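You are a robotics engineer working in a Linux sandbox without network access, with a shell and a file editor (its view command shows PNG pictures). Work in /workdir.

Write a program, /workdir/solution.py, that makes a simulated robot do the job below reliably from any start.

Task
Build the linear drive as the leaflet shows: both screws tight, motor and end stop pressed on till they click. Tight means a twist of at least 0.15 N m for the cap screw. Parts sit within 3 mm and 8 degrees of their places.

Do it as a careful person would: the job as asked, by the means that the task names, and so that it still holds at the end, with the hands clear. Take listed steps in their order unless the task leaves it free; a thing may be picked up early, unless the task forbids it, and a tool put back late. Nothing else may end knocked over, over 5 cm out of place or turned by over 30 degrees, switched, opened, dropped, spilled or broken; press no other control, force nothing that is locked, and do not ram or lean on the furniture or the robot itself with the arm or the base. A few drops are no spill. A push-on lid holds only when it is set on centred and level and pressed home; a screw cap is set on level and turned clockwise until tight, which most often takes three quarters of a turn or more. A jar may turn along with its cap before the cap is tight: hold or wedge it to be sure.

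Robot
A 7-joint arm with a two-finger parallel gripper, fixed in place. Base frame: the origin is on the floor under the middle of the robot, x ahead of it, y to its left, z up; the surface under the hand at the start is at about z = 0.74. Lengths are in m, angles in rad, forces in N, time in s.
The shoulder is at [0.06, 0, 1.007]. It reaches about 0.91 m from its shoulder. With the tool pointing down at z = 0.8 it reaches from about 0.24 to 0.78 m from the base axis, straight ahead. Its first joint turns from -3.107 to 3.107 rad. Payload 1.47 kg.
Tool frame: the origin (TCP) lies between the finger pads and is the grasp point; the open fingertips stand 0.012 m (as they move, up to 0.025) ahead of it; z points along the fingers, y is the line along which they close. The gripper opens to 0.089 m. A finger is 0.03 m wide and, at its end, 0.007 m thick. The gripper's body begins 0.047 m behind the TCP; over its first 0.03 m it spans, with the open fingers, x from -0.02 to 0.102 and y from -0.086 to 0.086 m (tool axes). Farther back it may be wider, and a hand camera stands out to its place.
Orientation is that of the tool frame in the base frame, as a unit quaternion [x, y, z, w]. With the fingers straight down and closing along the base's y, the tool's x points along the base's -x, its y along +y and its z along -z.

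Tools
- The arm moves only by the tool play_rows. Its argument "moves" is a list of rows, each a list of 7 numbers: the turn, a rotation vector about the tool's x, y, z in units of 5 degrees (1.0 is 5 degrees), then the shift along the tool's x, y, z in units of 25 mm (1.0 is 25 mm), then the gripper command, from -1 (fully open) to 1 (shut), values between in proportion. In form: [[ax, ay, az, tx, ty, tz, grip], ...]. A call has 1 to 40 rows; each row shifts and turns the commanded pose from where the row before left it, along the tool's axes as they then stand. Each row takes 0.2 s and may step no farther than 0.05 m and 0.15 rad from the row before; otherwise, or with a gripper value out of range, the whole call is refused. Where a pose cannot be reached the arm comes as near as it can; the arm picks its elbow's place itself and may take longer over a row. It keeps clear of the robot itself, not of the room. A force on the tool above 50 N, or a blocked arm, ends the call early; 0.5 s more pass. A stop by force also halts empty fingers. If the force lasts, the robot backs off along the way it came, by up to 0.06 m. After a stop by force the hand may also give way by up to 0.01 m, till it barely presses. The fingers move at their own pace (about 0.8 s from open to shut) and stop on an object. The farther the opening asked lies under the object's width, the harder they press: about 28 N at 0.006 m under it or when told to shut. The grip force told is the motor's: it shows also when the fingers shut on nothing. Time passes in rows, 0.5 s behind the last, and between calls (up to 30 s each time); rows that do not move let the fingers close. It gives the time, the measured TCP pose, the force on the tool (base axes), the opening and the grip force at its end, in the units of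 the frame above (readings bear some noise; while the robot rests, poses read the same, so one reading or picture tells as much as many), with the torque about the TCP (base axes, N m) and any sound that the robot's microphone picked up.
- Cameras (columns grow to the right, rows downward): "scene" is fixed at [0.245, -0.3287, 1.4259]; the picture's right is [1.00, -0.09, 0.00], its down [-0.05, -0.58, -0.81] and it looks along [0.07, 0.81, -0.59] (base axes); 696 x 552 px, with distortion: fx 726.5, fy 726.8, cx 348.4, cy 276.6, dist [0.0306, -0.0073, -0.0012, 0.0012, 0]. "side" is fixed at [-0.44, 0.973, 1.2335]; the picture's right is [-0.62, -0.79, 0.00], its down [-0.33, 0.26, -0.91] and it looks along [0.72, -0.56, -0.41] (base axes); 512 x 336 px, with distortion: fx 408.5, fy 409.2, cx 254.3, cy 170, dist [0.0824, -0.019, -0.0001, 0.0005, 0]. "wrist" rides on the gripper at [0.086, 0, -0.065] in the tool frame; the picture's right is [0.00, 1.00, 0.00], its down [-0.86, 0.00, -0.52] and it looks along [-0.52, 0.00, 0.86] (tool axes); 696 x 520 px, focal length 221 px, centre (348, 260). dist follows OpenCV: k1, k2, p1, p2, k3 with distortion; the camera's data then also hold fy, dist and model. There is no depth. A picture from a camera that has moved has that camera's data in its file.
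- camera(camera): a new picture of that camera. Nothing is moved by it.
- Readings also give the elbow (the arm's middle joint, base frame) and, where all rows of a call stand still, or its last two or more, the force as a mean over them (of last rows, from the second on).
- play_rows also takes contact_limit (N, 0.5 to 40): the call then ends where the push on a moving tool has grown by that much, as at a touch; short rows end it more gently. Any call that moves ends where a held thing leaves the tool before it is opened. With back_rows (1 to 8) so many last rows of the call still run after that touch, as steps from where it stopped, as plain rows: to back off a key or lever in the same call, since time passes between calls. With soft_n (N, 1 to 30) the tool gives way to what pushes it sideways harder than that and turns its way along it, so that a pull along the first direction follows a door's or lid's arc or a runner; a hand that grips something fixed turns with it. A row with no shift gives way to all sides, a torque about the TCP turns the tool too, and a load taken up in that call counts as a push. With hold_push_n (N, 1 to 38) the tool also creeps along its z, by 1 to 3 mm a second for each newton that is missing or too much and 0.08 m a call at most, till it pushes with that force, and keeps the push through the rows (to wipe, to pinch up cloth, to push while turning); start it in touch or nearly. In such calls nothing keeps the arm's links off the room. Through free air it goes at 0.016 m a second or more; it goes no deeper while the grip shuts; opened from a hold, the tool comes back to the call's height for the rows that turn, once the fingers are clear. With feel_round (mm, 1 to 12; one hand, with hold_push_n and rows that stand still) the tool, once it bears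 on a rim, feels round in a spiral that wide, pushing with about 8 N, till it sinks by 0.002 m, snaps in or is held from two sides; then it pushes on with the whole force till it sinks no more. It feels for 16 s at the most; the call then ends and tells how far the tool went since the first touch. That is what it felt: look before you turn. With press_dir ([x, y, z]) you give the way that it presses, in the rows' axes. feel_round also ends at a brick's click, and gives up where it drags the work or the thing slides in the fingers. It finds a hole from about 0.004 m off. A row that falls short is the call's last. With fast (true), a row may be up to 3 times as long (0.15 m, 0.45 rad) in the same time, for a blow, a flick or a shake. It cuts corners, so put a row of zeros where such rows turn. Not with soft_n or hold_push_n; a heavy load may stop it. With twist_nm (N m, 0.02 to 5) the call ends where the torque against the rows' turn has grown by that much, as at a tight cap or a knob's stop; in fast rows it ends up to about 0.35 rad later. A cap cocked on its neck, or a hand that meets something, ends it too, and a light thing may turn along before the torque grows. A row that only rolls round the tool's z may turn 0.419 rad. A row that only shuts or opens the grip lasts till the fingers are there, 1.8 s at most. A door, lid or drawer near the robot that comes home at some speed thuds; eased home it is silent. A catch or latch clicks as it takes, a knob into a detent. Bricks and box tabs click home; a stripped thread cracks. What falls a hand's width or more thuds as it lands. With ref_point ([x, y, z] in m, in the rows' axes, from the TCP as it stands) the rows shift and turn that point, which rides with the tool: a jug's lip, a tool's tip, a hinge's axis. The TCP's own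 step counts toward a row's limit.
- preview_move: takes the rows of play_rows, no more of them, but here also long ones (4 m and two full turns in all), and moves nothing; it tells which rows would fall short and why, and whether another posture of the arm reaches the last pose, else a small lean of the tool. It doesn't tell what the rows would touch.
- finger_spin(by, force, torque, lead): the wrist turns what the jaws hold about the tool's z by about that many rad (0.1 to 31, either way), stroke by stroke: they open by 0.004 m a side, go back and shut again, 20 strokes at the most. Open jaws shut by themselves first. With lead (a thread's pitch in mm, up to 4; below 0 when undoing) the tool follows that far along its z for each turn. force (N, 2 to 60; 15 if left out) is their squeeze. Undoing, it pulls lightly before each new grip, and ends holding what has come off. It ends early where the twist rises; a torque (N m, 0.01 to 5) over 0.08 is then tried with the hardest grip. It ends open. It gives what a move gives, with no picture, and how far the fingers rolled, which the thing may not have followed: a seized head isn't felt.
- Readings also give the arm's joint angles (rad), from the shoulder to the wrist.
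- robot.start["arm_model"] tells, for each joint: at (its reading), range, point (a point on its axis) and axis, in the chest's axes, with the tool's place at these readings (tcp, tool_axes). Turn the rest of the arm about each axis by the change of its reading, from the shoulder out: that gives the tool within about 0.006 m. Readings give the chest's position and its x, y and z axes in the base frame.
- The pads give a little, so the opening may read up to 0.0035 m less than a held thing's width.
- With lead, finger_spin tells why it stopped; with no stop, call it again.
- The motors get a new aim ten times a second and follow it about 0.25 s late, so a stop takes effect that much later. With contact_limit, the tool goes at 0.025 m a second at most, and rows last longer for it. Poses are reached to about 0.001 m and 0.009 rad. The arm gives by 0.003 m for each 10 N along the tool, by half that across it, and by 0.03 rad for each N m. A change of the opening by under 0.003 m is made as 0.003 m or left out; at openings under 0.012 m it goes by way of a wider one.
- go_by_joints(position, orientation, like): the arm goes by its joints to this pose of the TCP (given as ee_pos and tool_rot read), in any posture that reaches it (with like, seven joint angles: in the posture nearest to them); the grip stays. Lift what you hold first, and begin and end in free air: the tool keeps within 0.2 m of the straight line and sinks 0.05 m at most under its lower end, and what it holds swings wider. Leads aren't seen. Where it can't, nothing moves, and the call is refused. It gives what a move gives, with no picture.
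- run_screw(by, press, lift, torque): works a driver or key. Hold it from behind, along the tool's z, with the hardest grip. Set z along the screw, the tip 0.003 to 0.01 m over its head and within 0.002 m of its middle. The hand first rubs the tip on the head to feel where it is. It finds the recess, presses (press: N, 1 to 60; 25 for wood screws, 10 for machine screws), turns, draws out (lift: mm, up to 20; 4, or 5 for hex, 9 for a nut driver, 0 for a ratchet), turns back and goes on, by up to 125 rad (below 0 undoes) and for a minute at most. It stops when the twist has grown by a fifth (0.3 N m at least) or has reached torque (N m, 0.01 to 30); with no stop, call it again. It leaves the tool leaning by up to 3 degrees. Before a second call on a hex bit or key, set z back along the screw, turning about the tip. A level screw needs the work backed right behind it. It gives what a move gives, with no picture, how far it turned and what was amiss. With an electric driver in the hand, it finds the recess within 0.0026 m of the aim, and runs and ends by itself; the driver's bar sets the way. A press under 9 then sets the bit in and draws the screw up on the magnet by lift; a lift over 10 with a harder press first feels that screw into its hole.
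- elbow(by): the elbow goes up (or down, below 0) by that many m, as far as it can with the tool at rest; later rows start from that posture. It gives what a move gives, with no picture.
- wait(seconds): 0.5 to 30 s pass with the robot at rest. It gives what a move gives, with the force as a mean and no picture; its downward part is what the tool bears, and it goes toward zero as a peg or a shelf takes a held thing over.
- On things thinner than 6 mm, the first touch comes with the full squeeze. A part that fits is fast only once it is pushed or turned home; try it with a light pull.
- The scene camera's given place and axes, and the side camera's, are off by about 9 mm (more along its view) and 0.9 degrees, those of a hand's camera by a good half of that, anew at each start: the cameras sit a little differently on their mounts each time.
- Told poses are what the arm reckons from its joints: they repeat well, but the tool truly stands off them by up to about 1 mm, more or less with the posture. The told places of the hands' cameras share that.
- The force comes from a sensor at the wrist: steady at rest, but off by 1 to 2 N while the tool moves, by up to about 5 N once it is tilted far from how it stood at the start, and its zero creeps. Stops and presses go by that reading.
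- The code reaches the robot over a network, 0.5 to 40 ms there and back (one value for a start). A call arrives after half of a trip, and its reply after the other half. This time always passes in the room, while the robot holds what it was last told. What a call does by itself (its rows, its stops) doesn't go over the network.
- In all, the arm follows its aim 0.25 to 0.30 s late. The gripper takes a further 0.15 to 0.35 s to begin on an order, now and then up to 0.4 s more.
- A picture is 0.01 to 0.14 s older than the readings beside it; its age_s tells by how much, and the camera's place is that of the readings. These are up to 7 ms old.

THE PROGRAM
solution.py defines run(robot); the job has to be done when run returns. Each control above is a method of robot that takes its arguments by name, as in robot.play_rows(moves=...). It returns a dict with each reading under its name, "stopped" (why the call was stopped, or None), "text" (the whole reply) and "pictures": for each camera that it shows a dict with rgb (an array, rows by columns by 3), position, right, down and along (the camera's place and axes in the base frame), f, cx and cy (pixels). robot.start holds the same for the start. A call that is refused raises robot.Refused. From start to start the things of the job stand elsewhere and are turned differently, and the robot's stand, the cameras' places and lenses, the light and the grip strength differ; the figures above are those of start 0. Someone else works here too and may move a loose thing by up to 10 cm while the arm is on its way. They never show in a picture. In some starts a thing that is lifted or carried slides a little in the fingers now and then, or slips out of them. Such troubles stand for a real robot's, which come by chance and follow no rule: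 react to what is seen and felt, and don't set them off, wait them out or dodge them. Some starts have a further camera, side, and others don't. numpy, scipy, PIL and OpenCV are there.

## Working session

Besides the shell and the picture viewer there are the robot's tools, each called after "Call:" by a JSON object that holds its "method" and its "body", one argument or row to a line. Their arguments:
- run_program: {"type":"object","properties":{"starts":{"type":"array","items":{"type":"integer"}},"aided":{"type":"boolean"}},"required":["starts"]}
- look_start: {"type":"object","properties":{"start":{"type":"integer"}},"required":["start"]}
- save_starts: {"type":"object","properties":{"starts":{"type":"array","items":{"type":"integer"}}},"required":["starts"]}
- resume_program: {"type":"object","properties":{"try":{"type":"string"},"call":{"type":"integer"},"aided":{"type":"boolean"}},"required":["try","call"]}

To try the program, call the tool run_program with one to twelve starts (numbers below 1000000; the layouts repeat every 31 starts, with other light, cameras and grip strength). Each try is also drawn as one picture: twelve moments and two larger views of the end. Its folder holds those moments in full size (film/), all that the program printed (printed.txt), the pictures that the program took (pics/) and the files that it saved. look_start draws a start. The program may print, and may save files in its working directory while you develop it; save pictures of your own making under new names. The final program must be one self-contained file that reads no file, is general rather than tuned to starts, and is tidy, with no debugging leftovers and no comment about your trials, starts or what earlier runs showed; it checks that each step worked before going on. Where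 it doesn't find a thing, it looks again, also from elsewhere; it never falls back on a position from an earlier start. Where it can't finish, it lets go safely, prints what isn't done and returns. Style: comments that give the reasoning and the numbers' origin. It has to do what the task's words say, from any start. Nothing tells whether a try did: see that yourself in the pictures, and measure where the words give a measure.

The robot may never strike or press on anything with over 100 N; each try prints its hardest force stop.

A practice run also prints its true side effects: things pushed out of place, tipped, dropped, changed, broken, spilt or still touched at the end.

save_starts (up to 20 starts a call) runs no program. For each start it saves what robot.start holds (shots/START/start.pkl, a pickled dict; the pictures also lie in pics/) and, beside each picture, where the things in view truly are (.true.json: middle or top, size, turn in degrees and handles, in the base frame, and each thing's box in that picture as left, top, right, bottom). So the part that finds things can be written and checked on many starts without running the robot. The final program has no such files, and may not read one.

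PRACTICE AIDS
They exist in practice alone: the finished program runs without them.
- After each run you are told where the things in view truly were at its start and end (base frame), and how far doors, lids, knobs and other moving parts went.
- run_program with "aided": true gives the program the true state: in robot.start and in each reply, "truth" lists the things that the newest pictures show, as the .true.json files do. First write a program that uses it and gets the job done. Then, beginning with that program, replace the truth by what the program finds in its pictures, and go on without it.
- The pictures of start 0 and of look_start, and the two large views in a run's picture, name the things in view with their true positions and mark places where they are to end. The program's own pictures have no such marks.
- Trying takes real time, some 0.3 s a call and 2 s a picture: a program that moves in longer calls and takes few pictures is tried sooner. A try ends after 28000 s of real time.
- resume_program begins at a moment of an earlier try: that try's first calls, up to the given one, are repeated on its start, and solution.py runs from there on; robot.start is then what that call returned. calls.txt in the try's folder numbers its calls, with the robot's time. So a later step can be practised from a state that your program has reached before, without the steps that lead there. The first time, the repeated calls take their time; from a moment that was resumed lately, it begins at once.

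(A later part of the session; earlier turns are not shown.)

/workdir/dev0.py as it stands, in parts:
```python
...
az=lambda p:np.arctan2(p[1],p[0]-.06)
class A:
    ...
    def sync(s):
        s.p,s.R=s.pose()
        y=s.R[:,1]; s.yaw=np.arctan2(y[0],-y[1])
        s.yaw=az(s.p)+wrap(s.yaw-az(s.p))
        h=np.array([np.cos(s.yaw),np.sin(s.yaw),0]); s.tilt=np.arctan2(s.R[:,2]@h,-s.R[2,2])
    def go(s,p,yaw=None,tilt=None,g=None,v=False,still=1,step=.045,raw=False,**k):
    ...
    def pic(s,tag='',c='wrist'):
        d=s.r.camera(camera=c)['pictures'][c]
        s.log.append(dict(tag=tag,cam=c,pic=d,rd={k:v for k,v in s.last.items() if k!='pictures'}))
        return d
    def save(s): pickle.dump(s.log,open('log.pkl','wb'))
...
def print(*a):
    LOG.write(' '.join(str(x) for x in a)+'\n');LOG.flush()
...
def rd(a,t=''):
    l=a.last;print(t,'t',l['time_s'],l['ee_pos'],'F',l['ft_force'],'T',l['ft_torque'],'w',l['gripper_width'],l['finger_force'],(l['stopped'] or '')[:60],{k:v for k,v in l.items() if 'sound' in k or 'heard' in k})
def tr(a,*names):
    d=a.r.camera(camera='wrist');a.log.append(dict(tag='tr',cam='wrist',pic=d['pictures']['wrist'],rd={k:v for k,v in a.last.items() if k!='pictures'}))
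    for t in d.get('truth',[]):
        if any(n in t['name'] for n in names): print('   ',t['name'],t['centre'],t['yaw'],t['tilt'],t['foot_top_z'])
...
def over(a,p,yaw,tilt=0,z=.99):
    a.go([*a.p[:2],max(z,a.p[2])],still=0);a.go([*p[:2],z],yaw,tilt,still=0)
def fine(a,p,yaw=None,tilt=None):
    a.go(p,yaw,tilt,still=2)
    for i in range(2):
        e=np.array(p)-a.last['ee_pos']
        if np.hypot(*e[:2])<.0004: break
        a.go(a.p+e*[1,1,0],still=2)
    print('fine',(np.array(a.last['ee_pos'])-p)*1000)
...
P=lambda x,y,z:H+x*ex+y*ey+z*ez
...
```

View /workdir/v/a.png

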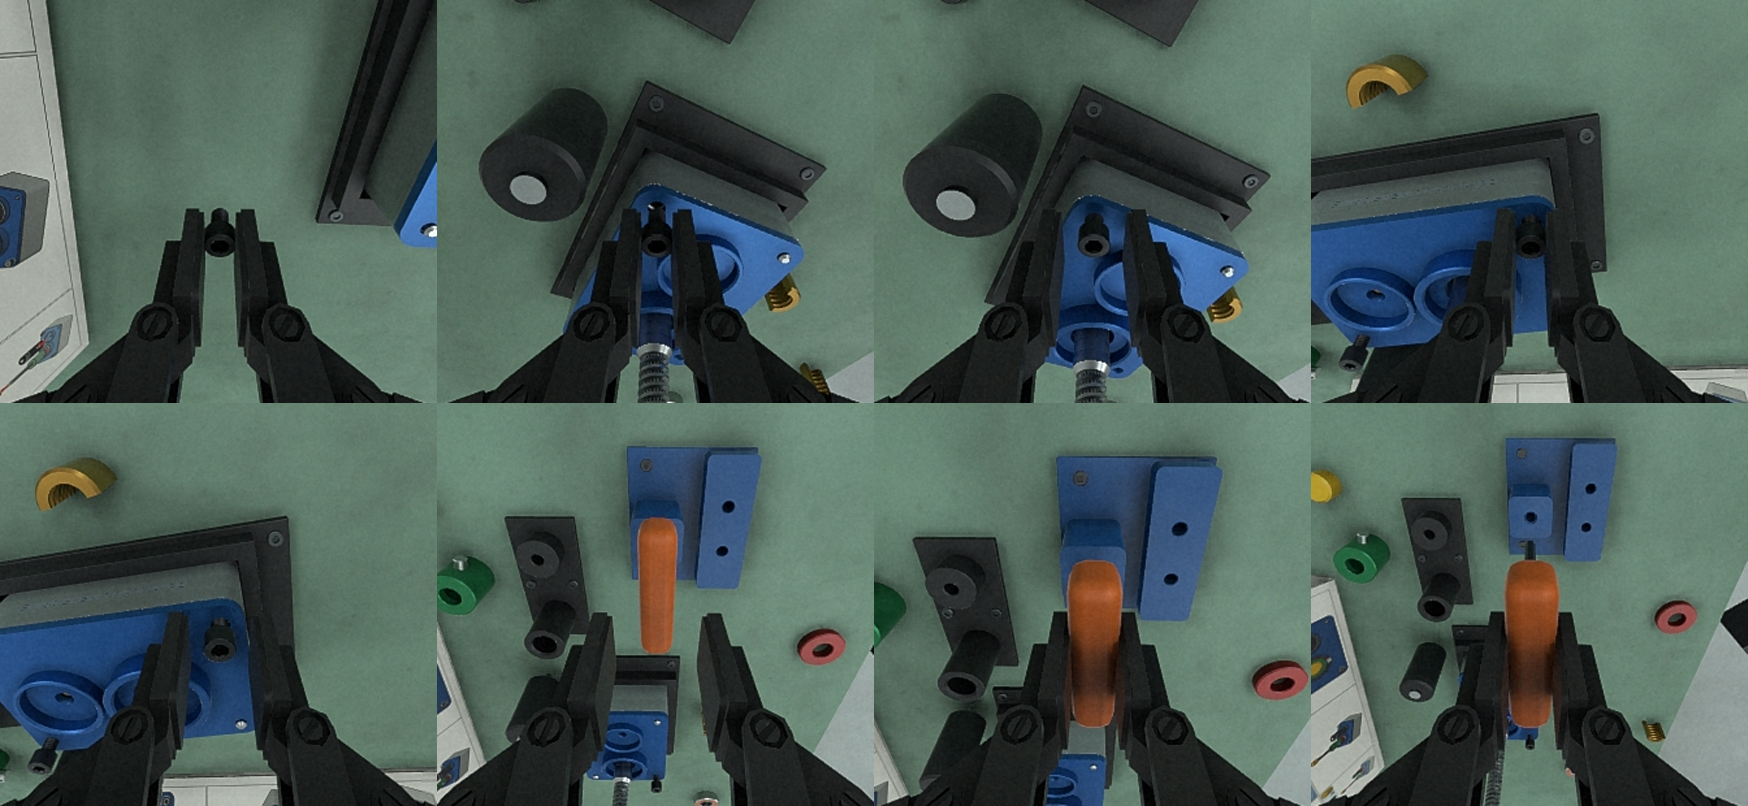

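```bash
cd /workdir; ls; cat dev0.py; cat solution.py
```

```text
__pycache__
cal0.npy
cal3.npy
cal6.npy
dev0.py
g1.py
g2.py
g3.py
g4.py
geo.pkl
geo.py
lm.py
mont.py
pics
runs
shots
solution.py
st.py
start0
v
import numpy as np, os, time, sys, pickle
from scipy.spatial.transform import Rotation as Rot
np.set_printoptions(precision=4,suppress=True,linewidth=200)
wrap=lambda a:(a+np.pi)%(2*np.pi)-np.pi
def down(yaw, tilt=0.0):
    x=np.array([np.cos(yaw),np.sin(yaw),0]);z=np.array([0,0,-1.]);R=np.c_[x,np.cross(z,x),z]
    return R@Rot.from_rotvec([0,tilt,0]).as_matrix()
az=lambda p:np.arctan2(p[1],p[0]-.06)
class A:
    def __init__(s,r):
        s.r=r; s.last=r.start; s.g=-1; s.log=[]; s.sync()
    def pose(s): return np.array(s.last['ee_pos']),Rot.from_quat(s.last['tool_rot']).as_matrix()
    def sync(s):
        s.p,s.R=s.pose()
        y=s.R[:,1]; s.yaw=np.arctan2(y[0],-y[1])
        s.yaw=az(s.p)+wrap(s.yaw-az(s.p))
        h=np.array([np.cos(s.yaw),np.sin(s.yaw),0]); s.tilt=np.arctan2(s.R[:,2]@h,-s.R[2,2])
    def go(s,p,yaw=None,tilt=None,g=None,v=False,still=1,step=.045,raw=False,**k):
        if g is not None: s.g=g
        p=np.array(p,float)
        yaw=s.yaw if yaw is None else (yaw if raw else az(p)+wrap(yaw-az(p))); tilt=s.tilt if tilt is None else tilt
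        n=int(max(1,np.ceil(np.linalg.norm(p-s.p)/step),np.ceil(np.hypot(yaw-s.yaw,tilt-s.tilt)/.13)))
        rows=[];pc,Rc=s.p,s.R
        for i in range(1,n+1):
            f=i/n;pn=s.p+(p-s.p)*f;Rn=down(s.yaw+(yaw-s.yaw)*f,s.tilt+(tilt-s.tilt)*f)
            rows.append([*(Rot.from_matrix(Rc.T@Rn).as_rotvec()/np.radians(5)),*(Rc.T@(pn-pc)/.025),s.g]);pc,Rc=pn,Rn
        rows+=[[0]*6+[s.g]]*still
        while rows:
            s.last=s.r.play_rows(moves=rows[:40],**k);rows=rows[40:]
            if s.last['stopped']: break
        s.p,s.R,s.yaw,s.tilt=p,Rc,yaw,tilt
        p1,R1=s.pose();e=np.round((p1-p)*1000,2);er=np.round(Rot.from_matrix(Rc.T@R1).as_rotvec(),4)
        if v or s.last['stopped'] or np.linalg.norm(e)>2 or np.linalg.norm(er)>.015: print('go',n,e,er,s.last['stopped'],s.last['joint angles'],s.last['ft_force'])
        if s.last['stopped'] or np.linalg.norm(e)>3: s.sync()
    def pic(s,tag='',c='wrist'):
        d=s.r.camera(camera=c)['pictures'][c]
        s.log.append(dict(tag=tag,cam=c,pic=d,rd={k:v for k,v in s.last.items() if k!='pictures'}))
        return d
    def save(s): pickle.dump(s.log,open('log.pkl','wb'))
LOG=open('log.txt','w') if 'runs' in os.getcwd() else sys.stdout
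def print(*a):
    LOG.write(' '.join(str(x) for x in a)+'\n');LOG.flush()
G=lambda w:float(np.clip(1-2*w/.0887,-1,1))
tipz=lambda w:.012+np.sqrt(.055**2-(w/2-.0089)**2)-.042
def rd(a,t=''):
    l=a.last;print(t,'t',l['time_s'],l['ee_pos'],'F',l['ft_force'],'T',l['ft_torque'],'w',l['gripper_width'],l['finger_force'],(l['stopped'] or '')[:60],{k:v for k,v in l.items() if 'sound' in k or 'heard' in k})
def tr(a,*names):
    d=a.r.camera(camera='wrist');a.log.append(dict(tag='tr',cam='wrist',pic=d['pictures']['wrist'],rd={k:v for k,v in a.last.items() if k!='pictures'}))
    for t in d.get('truth',[]):
        if any(n in t['name'] for n in names): print('   ',t['name'],t['centre'],t['yaw'],t['tilt'],t['foot_top_z'])
def grip(a,w):
    a.g=G(w);a.last=a.r.play_rows(moves=[[0]*6+[a.g]]*2)
def over(a,p,yaw,tilt=0,z=.99):
    a.go([*a.p[:2],max(z,a.p[2])],still=0);a.go([*p[:2],z],yaw,tilt,still=0)
def fine(a,p,yaw=None,tilt=None):
    a.go(p,yaw,tilt,still=2)
    for i in range(2):
        e=np.array(p)-a.last['ee_pos']
        if np.hypot(*e[:2])<.0004: break
        a.go(a.p+e*[1,1,0],still=2)
    print('fine',(np.array(a.last['ee_pos'])-p)*1000)
def touch(a,dz,lim=5,step=.002):
    a.go(a.p+[0,0,-dz],contact_limit=lim,step=step,still=0);rd(a,'touch')
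H=np.array([.33935,.4805,0]);ya=-np.pi/4
ex=np.array([np.cos(ya),np.sin(ya),0]);ey=np.array([-np.sin(ya),np.cos(ya),0]);ez=np.array([0,0,1.])
P=lambda x,y,z:H+x*ex+y*ey+z*ez
def pick(a,c,ztip,w,yaw,z=.9,sq=.007):
    a.g=G(w+.012);over(a,c,yaw,0,z);p=np.array([*c,ztip+tipz(w)]);fine(a,p+[0,0,.02]);a.go(a.p-[0,0,.02],still=1);rd(a,'at');grip(a,w-sq);rd(a,'gripped');a.go(a.p+[0,0,.04],still=2);rd(a,'lifted');return np.array(a.last['ee_pos'])
def tcp_for(c,zc,yaw,tilt,w,d):
    """TCP so that the lowest pad corner is at height zc and d from the part's axis c (toward the low side)"""
    R=down(yaw,tilt);h=np.array([np.cos(yaw),np.sin(yaw),0]);s=1 if tilt<=0 else -1
    return np.array([c[0],c[1],zc])+s*d*h-R@[s*.015,0,tipz(w)]
def tpick(a,c,zc,w,yaw,tilt,d,z=.99,sq=.007):
    a.g=G(w+.012);p=tcp_for(c,zc,yaw,tilt,w,d);over(a,p,yaw,tilt,z);fine(a,p+[0,0,.025]);a.go(a.p-[0,0,.025],contact_limit=4,still=1);rd(a,'at');grip(a,w-sq);rd(a,'gripped');a.go(a.p+[0,0,.04],still=2);rd(a,'lifted')
import sys; sys.path.insert(0,'/workdir')
from dev0 import *
def run(robot):
    a=A(robot);r=np.radians
    grip(a,.055);a.go(a.p+[0,0,.17]);a.sync()
    off=np.array([.0006,0,0])
    for c,h,yaw in (((.38385,.613),P(.0573,.0369,0),ya+r(25)),((.509,.488),P(-.0573,-.0369,0),ya+r(225+35))):
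        tpick(a,c,.7538,.013,r(-45) if c[0]<.4 else r(135),0,.015,sq=.02);tr(a,'screw')
        p=tcp_for(h+off,.7915+.0138,yaw,0,.013,.015)
        over(a,p,yaw);a.go(p+[0,0,.012],contact_limit=4,step=.01);fine(a,p+[0,0,.005]);tr(a,'screw');touch(a,.016,4,.001);tr(a,'screw');grip(a,.025);tr(a,'screw');a.go(a.p+[0,0,.15])
    K=P(.255,-.035,0)
    a.g=G(.035);over(a,K,ya,0);fine(a,K+[0,0,.90]);tr(a,'key');a.go(K+[0,0,.858],contact_limit=4);grip(a,0);rd(a);tr(a,'key');a.go(a.p+[0,0,.06],step=.01);rd(a);a.go(a.p+[0,0,.03]);tr(a,'key');a.pic('s','scene')
    a.save()
```

```bash
cd /workdir; cat geo.py; cat g2.py; cat st.py; cat mont.py; cat lm.py; ls runs
```

```text
import pickle,numpy as np,cv2
from scipy.spatial.transform import Rotation as Rot
from scipy.optimize import least_squares
from scipy.ndimage import map_coordinates
np.set_printoptions(precision=3,suppress=True,linewidth=200)
L=pickle.load(open('/workdir/geo.pkl','rb'))
def cam(p,cal=np.zeros(6)):
    R=np.c_[p['right'],p['down'],p['along']];U,_,V=np.linalg.svd(R);R=U@V
    return np.array(p['position'])+R@cal[:3],R@Rot.from_rotvec(cal[3:]).as_matrix()
def proj(p,X,cal=np.zeros(6)):
    o,R=cam(p,cal);c=(X-o)@R
    x=c[...,:2]/c[...,2:]
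    if 'dist' in p:
        k1,k2,p1,p2,_=p['dist'];r2=(x**2).sum(-1,keepdims=True);x=x*(1+k1*r2+k2*r2*r2)
    return x*p['f']+[p['cx'],p['cy']]
def rect(p,c,yaw,z,half=(.08,.06),s=6000,cal=np.zeros(6),grid=.01):
    xs=np.arange(-half[0],half[0],1/s);ys=np.arange(half[1],-half[1],-1/s)
    X,Y=np.meshgrid(xs,ys);C,S=np.cos(yaw),np.sin(yaw)
    uv=proj(p,np.stack([c[0]+C*X-S*Y,c[1]+S*X+C*Y,X*0+z],-1),cal).astype(np.float32)
    im=cv2.remap(p['rgb'][...,::-1].copy(),uv[...,0],uv[...,1],cv2.INTER_CUBIC)
    if grid:
        for x in np.arange(-int(half[0]/grid),int(half[0]/grid)+1)*grid:
            for y in np.arange(-int(half[1]/grid),int(half[1]/grid)+1)*grid:
                cv2.drawMarker(im,(round((x+half[0])*s),round((half[1]-y)*s)),(0,0,255),cv2.MARKER_CROSS,14 if abs(x)+abs(y)<1e-6 else 5)
    return im
def circle(c,r,z,n=48,a0=0,a1=2*np.pi):
    a=a0+(a1-a0)*(np.arange(n)+.5)/n
    return np.c_[c[0]+r*np.cos(a),c[1]+r*np.sin(a),np.full(n,z),np.cos(a),np.sin(a),np.zeros(n)]
def line(p,q,z,n=16):
    p,q=np.array(p,float),np.array(q,float);f=(np.arange(n)[:,None]+.5)/n;d=(q-p)/np.linalg.norm(q-p)
    return np.c_[p+(q-p)*f,np.full(n,z),np.tile([d[1],-d[0],0],(n,1))]
def place(M,x,y,z,yaw):
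    R=Rot.from_rotvec([0,0,yaw]).as_matrix();return np.c_[M[:,:3]@R.T+[x,y,z],M[:,3:]@R.T]
def measure(p,M,cal,reach):
    if 'img' not in p: p['img']=cv2.GaussianBlur(p['rgb'].astype(np.float32),(0,0),.6)
    uv=proj(p,M[:,:3],cal);t=proj(p,M[:,:3]+1e-4*np.cross([0,0,1],M[:,3:]),cal)-uv;t/=np.linalg.norm(t,axis=1)[:,None];n=np.c_[-t[:,1],t[:,0]]
    s=np.arange(-reach-1,reach+1.01,.25);pr=0
    for k in (-1,0,1):
        q=(uv[:,None]+s[None,:,None]*n[:,None]+k*t[:,None]).astype(np.float32)
        pr=pr+cv2.remap(p['img'],q[...,0],q[...,1],cv2.INTER_CUBIC)/3
    g=np.linalg.norm(pr[:,4:]-pr[:,:-4],axis=2);s=s[2:-2]
    i=np.argmax((g*np.exp(-.5*(s/reach)**2))[:,1:-1],1)+1;r=np.arange(len(i))
    a,b,c=g[r,i-1],g[r,i],g[r,i+1];d=s[i]+.25*np.clip(.5*(a-c)/np.minimum(a-2*b+c,-1e-6),-2,2)
    ok=(uv[:,0]>5)&(uv[:,0]<690)&(uv[:,1]>5)&(uv[:,1]<460)&(b>6)
    return uv+d[:,None]*n,n,ok*np.minimum(b/25,1)
def fit(f,x0,pics,reaches=(6,4,2.5,2,1.5,1.5),prior=None):
    x=np.array(x0,float)
    for re in reaches:
        M,cal=f(x);obs=[measure(p,M,cal,re) for p in pics]
        def res(x):
            M,cal=f(x);r=[((proj(p,M[:,:3],cal)-q)*n).sum(1)*w for p,(q,n,w) in zip(pics,obs)]
            return np.concatenate(r+[(x-x0)/(prior if prior is not None else 1e3)])
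        s=least_squares(res,x,loss='cauchy',f_scale=re/5,diff_step=None);x=s.x
    sd=np.sqrt(np.diag(np.linalg.inv(s.jac.T@s.jac)))*.3
    return x,sd,np.median(np.abs(s.fun[np.abs(s.fun)>0]))
from geo import *
def model(g):
    w,h,x1,r1,x2,r2,hx,hy,hr=g*1e-3
    return np.vstack([line((-.058,-h),(.058,-h),0,30),line((w,-.038),(w,.038),0,20),line((.058,h),(-.058,h),0,30),line((-w,.038),(-w,-.038),0,20),
      circle((x1,0),r1,0,60,.65,2*np.pi-.65),circle((x2,0),r2,0,40,-2.1,2.1),circle((hx,hy),hr,0,12),circle((-hx,-hy),hr,0,12)])
def f(x): return place(model(x[10:]),x[0]*1e-3,x[1]*1e-3,x[2]*1e-3,x[3]*1e-3),x[4:10]*1e-3
M=np.array([[0,-.8557,-.5174],[1,0,0],[0,-.5174,.8557]])
for s,h in ((0,(339.4,480.8,-785.4)),(3,(410.1,410.1,-785.4)),(6,(530,0,-1570.8))):
    LL=pickle.load(open(f'runs/006_start{s}/log.pkl','rb'));pics=[l['pic'] for l in LL if l['tag']=='housing']
    print('cam-ee',np.mean([(cam(l['pic'])[0]-cam(l['pic'])[1]@M.T@[.0862,0,-.0644]-l['rd']['ee_pos'])*1000 for l in LL],0))
    x0=np.r_[h[0],h[1],787,h[2],np.zeros(6),68,48,-20,41.2,33,28.2,57.7,36.9,4.2]
    pr=np.r_[np.full(10,30),.001,.001,np.full(7,10)]
    x,sd,m=fit(f,x0,pics,(14,10,6,4,2.5,2,1.5,1.5),prior=pr);print(x,sd,m,sep='\n')
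    np.save(f'cal{s}.npy',x[4:10]*1e-3)
    print(np.array([fit(lambda y:f(np.r_[y,x[4:]]),x[:4],[p],(2,1.5,1.5))[0]-x[:4] for p in pics]).T)
import cv2,numpy as np,json,pickle,glob
def truth(s):
    T={}
    for f in glob.glob(f'shots/{s}/pics/*.true.json'):
        for t in json.load(open(f))['things']:
            T[(t['name'],tuple(t['centre']))]=t
    return list(T.values())
def start(s): return pickle.load(open(f'shots/{s}/start.pkl','rb'))
import sys,cv2,numpy as np
def mont(files,out,cols=2,scale=1.0,rot=False,crop=None):
    ims=[]
    for f in files:
        im=cv2.imread(f) if isinstance(f,str) else f
        if crop: im=im[crop[1]:crop[3],crop[0]:crop[2]]
        if rot: im=im[::-1,::-1].copy()
        im=cv2.resize(im,None,fx=scale,fy=scale,interpolation=cv2.INTER_CUBIC if scale>1 else cv2.INTER_AREA)
        if isinstance(f,str): cv2.putText(im,f.split('/')[-1][:-4],(5,15),0,.5,(0,0,255),1)
        ims.append(im)
    h=max(i.shape[0] for i in ims);w=max(i.shape[1] for i in ims)
    rows=-(-len(ims)//cols);o=np.zeros((rows*h,cols*w,3),np.uint8)
    for k,i in enumerate(ims): o[k//cols*h:k//cols*h+i.shape[0],k%cols*w:k%cols*w+i.shape[1]]=i
    cv2.imwrite(out,o)
if __name__=='__main__':
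    mont(sys.argv[3:],'v/m.png',int(sys.argv[1]),float(sys.argv[2]))
import sys,pickle
from mont import *
L=pickle.load(open(sys.argv[1]+'/log.pkl','rb'));idx=eval(sys.argv[2]) if len(sys.argv)>2 else range(len(L))
mont([L[i]['pic']['rgb'][...,::-1][(slice(130,440),slice(180,516)) if L[i]['cam']=='wrist' else (slice(80,390),slice(220,556))].copy() for i in idx],'v/a.png',4,1.3)
003_start0
004_start0
005_start0
006_start0
006_start3
006_start6
007_start0
008_start0
009_start0
010_start0
011_start0
012_start0
013_start0
```

View /workdir/start0/pics/000_scene.png

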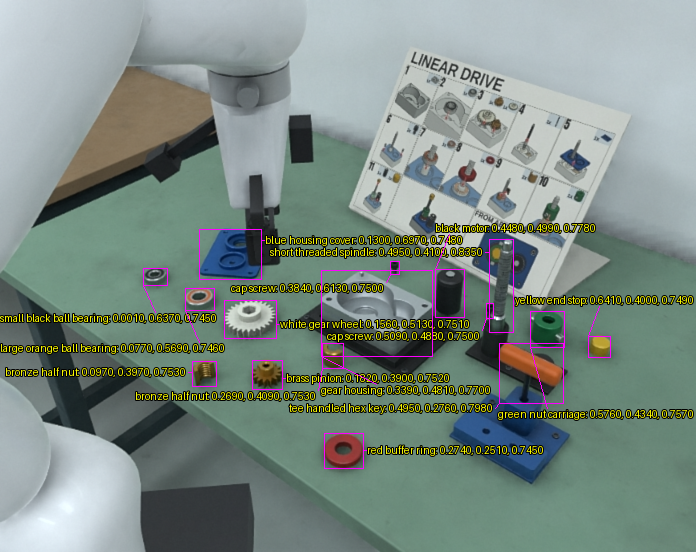

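```bash
cd /workdir; ls v runs/013_start0 runs/013_start0/film; cat runs/013_start0/log.txt | tail -30; tail -5 runs/013_start0/calls.txt
```

```text
runs/013_start0:
calls.txt
film
film.png
log.pkl
log.txt
pics
printed.txt
solution.py

runs/013_start0/film:
00_97s.png
01_109s.png
02_115s.png
03_131s.png
04_139s.png
05_146s.png
06_159s.png
07_168s.png
08_178s.png
09_211s.png
10_221s.png
11_221s.png

v:
a.png
b.png
sc0.png
sc12.png
sc18.png
sc24.png
sc6.png
fine [-0.4595 -0.075  -1.7476]
    cap screw [0.407, 0.465, 0.805] 161.0 0 [0.795, 0.816]
    cap screw [0.509, 0.488, 0.75] -147.0 0 [0.74, 0.761]
go 17 [0.22 0.17 6.05] [ 0.0007  0.0039 -0.0013] stopped in row 11: the force on the tool changed by as much as was asked; the commanded pose now lies on the row's line, as far along as the tool got [0.929, 0.527, 0.003, 1.745, -0.007, 0.869, 1.283] [-0.6, -0.6, 0.2]
touch t 165.3 [0.4065, 0.4657, 0.8253] F [-0.6, -0.6, 0.2] T [-0.01, -0.03, 0.0] w 0.0133 28.4 stopped in row 11: the force on the tool changed by as much  {}
    cap screw [0.407, 0.466, 0.797] 161.0 0 [0.786, 0.807]
    cap screw [0.509, 0.488, 0.75] -147.0 0 [0.74, 0.761]
    cap screw [0.407, 0.466, 0.797] 161.0 0 [0.786, 0.807]
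    cap screw [0.509, 0.488, 0.75] -147.0 0 [0.74, 0.761]
fine [-0.1    -0.4    -0.4476]
at t 179.8 [0.5089, 0.4872, 0.7777] F [-0.1, -0.2, -0.6] T [0.02, -0.02, 0.0] w 0.0251 0.1  {}
gripped t 181.4 [0.5089, 0.4872, 0.7776] F [-0.3, -0.2, -0.7] T [0.02, -0.05, 0.0] w 0.0127 27.9  {}
lifted t 182.5 [0.509, 0.487, 0.8183] F [-0.1, 0.5, -0.5] T [-0.07, -0.02, 0.0] w 0.0127 28.3  {}
    cap screw [0.407, 0.466, 0.797] 161.0 0 [0.786, 0.807]
    cap screw [0.509, 0.488, 0.791] -147.0 0 [0.781, 0.802]
fine [-0.2405  0.275  -0.7476]
    cap screw [0.407, 0.466, 0.797] 161.0 0 [0.786, 0.807]
    cap screw [0.273, 0.495, 0.807] -67.0 1 [0.797, 0.818]
go 17 [0.42 0.45 4.95] [-0.0043  0.007   0.0015] stopped in row 13: the force on the tool changed by as much as was asked; the commanded pose now lies on the row's line, as far along as the tool got [0.574, 0.501, 0.646, 1.922, -0.384, 0.85, -2.33] [-0.4, 0.3, -1.0]
touch t 199.2 [0.274, 0.495, 0.8242] F [-0.4, 0.3, -1.0] T [-0.07, -0.01, -0.01] w 0.0127 28.1 stopped in row 13: the force on the tool changed by as much  {}
    cap screw [0.407, 0.466, 0.797] 161.0 0 [0.786, 0.807]
    cap screw [0.273, 0.495, 0.797] -67.0 0 [0.786, 0.807]
    cap screw [0.407, 0.466, 0.797] 161.0 0 [0.786, 0.807]
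    cap screw [0.273, 0.495, 0.797] -67.0 0 [0.786, 0.807]
fine [-0.1135  0.561   0.1   ]
    tee handled hex key [0.495, 0.276, 0.798] -45.0 0 [0.744, 0.852]
 t 218.5 [0.4941, 0.2754, 0.8578] F [-0.2, 0.0, -0.1] T [-0.04, 0.0, 0.0] w 0.018 28.4  {}
    tee handled hex key [0.495, 0.276, 0.798] -45.0 0 [0.744, 0.852]
 t 220.5 [0.4947, 0.2759, 0.9177] F [-0.1, -0.2, -1.1] T [0.03, -0.02, 0.0] w 0.018 27.7  {}
    tee handled hex key [0.495, 0.276, 0.888] -45.0 0 [0.834, 0.942]
146 218.5 s camera
147 220.5 s play_rows
148 221.4 s play_rows
149 221.4 s camera
150 221.5 s camera
```

```bash
cd /workdir; cat > solution.py <<'EOF'
import sys; sys.path.insert(0,'/workdir')
from dev0 import *
def run(robot):
    a=A.__new__(A);a.r=robot;a.log=[];a.g=1;a.last=robot.wait(seconds=.5);a.sync();r=np.radians
    off=np.array([.0006,0,0])
    for h,yaw in ((P(.0573,.0369,0),az(P(0,0,0))),(P(-.0573,-.0369,0),az(P(0,0,0)))):
        p=h+off+[0,0,.807+.114]
        over(a,p,yaw,0,1.06);a.go(p+[0,0,.015],contact_limit=4,step=.02);fine(a,p+[0,0,.005]);tr(a,'screw','key');rd(a)
        for k in range(3):
            a.last=robot.run_screw(by=60,press=10,lift=5,torque=.3);print(a.last['text']);print({k:v for k,v in a.last.items() if k not in('text',)});a.sync();tr(a,'screw','key','cover','housing');a.pic('s','scene')
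            break
        a.go(a.p+[0,0,.02],step=.01,contact_limit=8);rd(a)
    a.save()
EOF
```

```text
(no output)
```

Call:
{"method": "resume_program", "body": {
  "try": "runs/013_start0",
  "call": 150,
  "aided": true
}}

```text
start 0: the program ran to its end; ended at 368 s after 23 calls; force stops 0; side effects: drive key is still touched; picture: runs/014_start0/film.png
truly, at the start (base frame, m): small black ball bearing middle [0.001, 0.637, 0.745], turned -68.0 degrees; white gear wheel middle [0.156, 0.513, 0.751], turned -1.0 degrees; brass pinion middle [0.182, 0.39, 0.752], turned -76.0 degrees; short threaded spindle middle [0.495, 0.41, 0.835], turned -45.0 degrees; blue housing cover middle [0.13, 0.697, 0.748], turned -103.0 degrees; large orange ball bearing middle [0.077, 0.569, 0.746], turned -134.0 degrees; red buffer ring middle [0.274, 0.251, 0.745], turned 35.0 degrees; bronze half nut middle [0.097, 0.397, 0.753], turned 125.0 degrees; bronze half nut middle [0.269, 0.409, 0.753], turned -129.0 degrees; green nut carriage middle [0.576, 0.434, 0.757], turned -151.0 degrees; cap screw middle [0.384, 0.613, 0.75], turned 138.0 degrees; cap screw middle [0.509, 0.488, 0.75], turned -147.0 degrees; yellow end stop middle [0.641, 0.4, 0.749], turned -142.0 degrees; black motor middle [0.448, 0.499, 0.778], turned 179.0 degrees; gear housing middle [0.339, 0.481, 0.77], turned -45.0 degrees; tee handled hex key middle [0.495, 0.276, 0.798], turned -45.0 degrees
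truly, at the end (base frame, m): white gear wheel middle [0.325, 0.495, 0.773], turned -41.0 degrees; brass pinion middle [0.363, 0.457, 0.774], turned -45.0 degrees; short threaded spindle middle [0.326, 0.495, 0.842], turned -41.0 degrees; blue housing cover middle [0.339, 0.48, 0.795], turned -45.0 degrees; large orange ball bearing middle [0.077, 0.569, 0.746], turned -134.0 degrees; red buffer ring middle [0.274, 0.251, 0.745], turned 35.0 degrees; bronze half nut middle [0.097, 0.397, 0.753], turned 125.0 degrees; bronze half nut middle [0.269, 0.409, 0.753], turned -129.0 degrees; green nut carriage middle [0.576, 0.434, 0.757], turned -151.0 degrees; cap screw middle [0.407, 0.466, 0.795], turned -172.0 degrees; cap screw middle [0.273, 0.494, 0.795], turned -15.0 degrees; yellow end stop middle [0.641, 0.4, 0.749], turned -142.0 degrees; black motor middle [0.448, 0.499, 0.778], turned 179.0 degrees; tee handled hex key middle [0.274, 0.494, 0.881], turned -71.0 degrees; gear housing middle [0.339, 0.48, 0.77], turned -45.0 degrees; leaflet middle [0.533, 0.717, 0.873], turned -52.0 degrees
```

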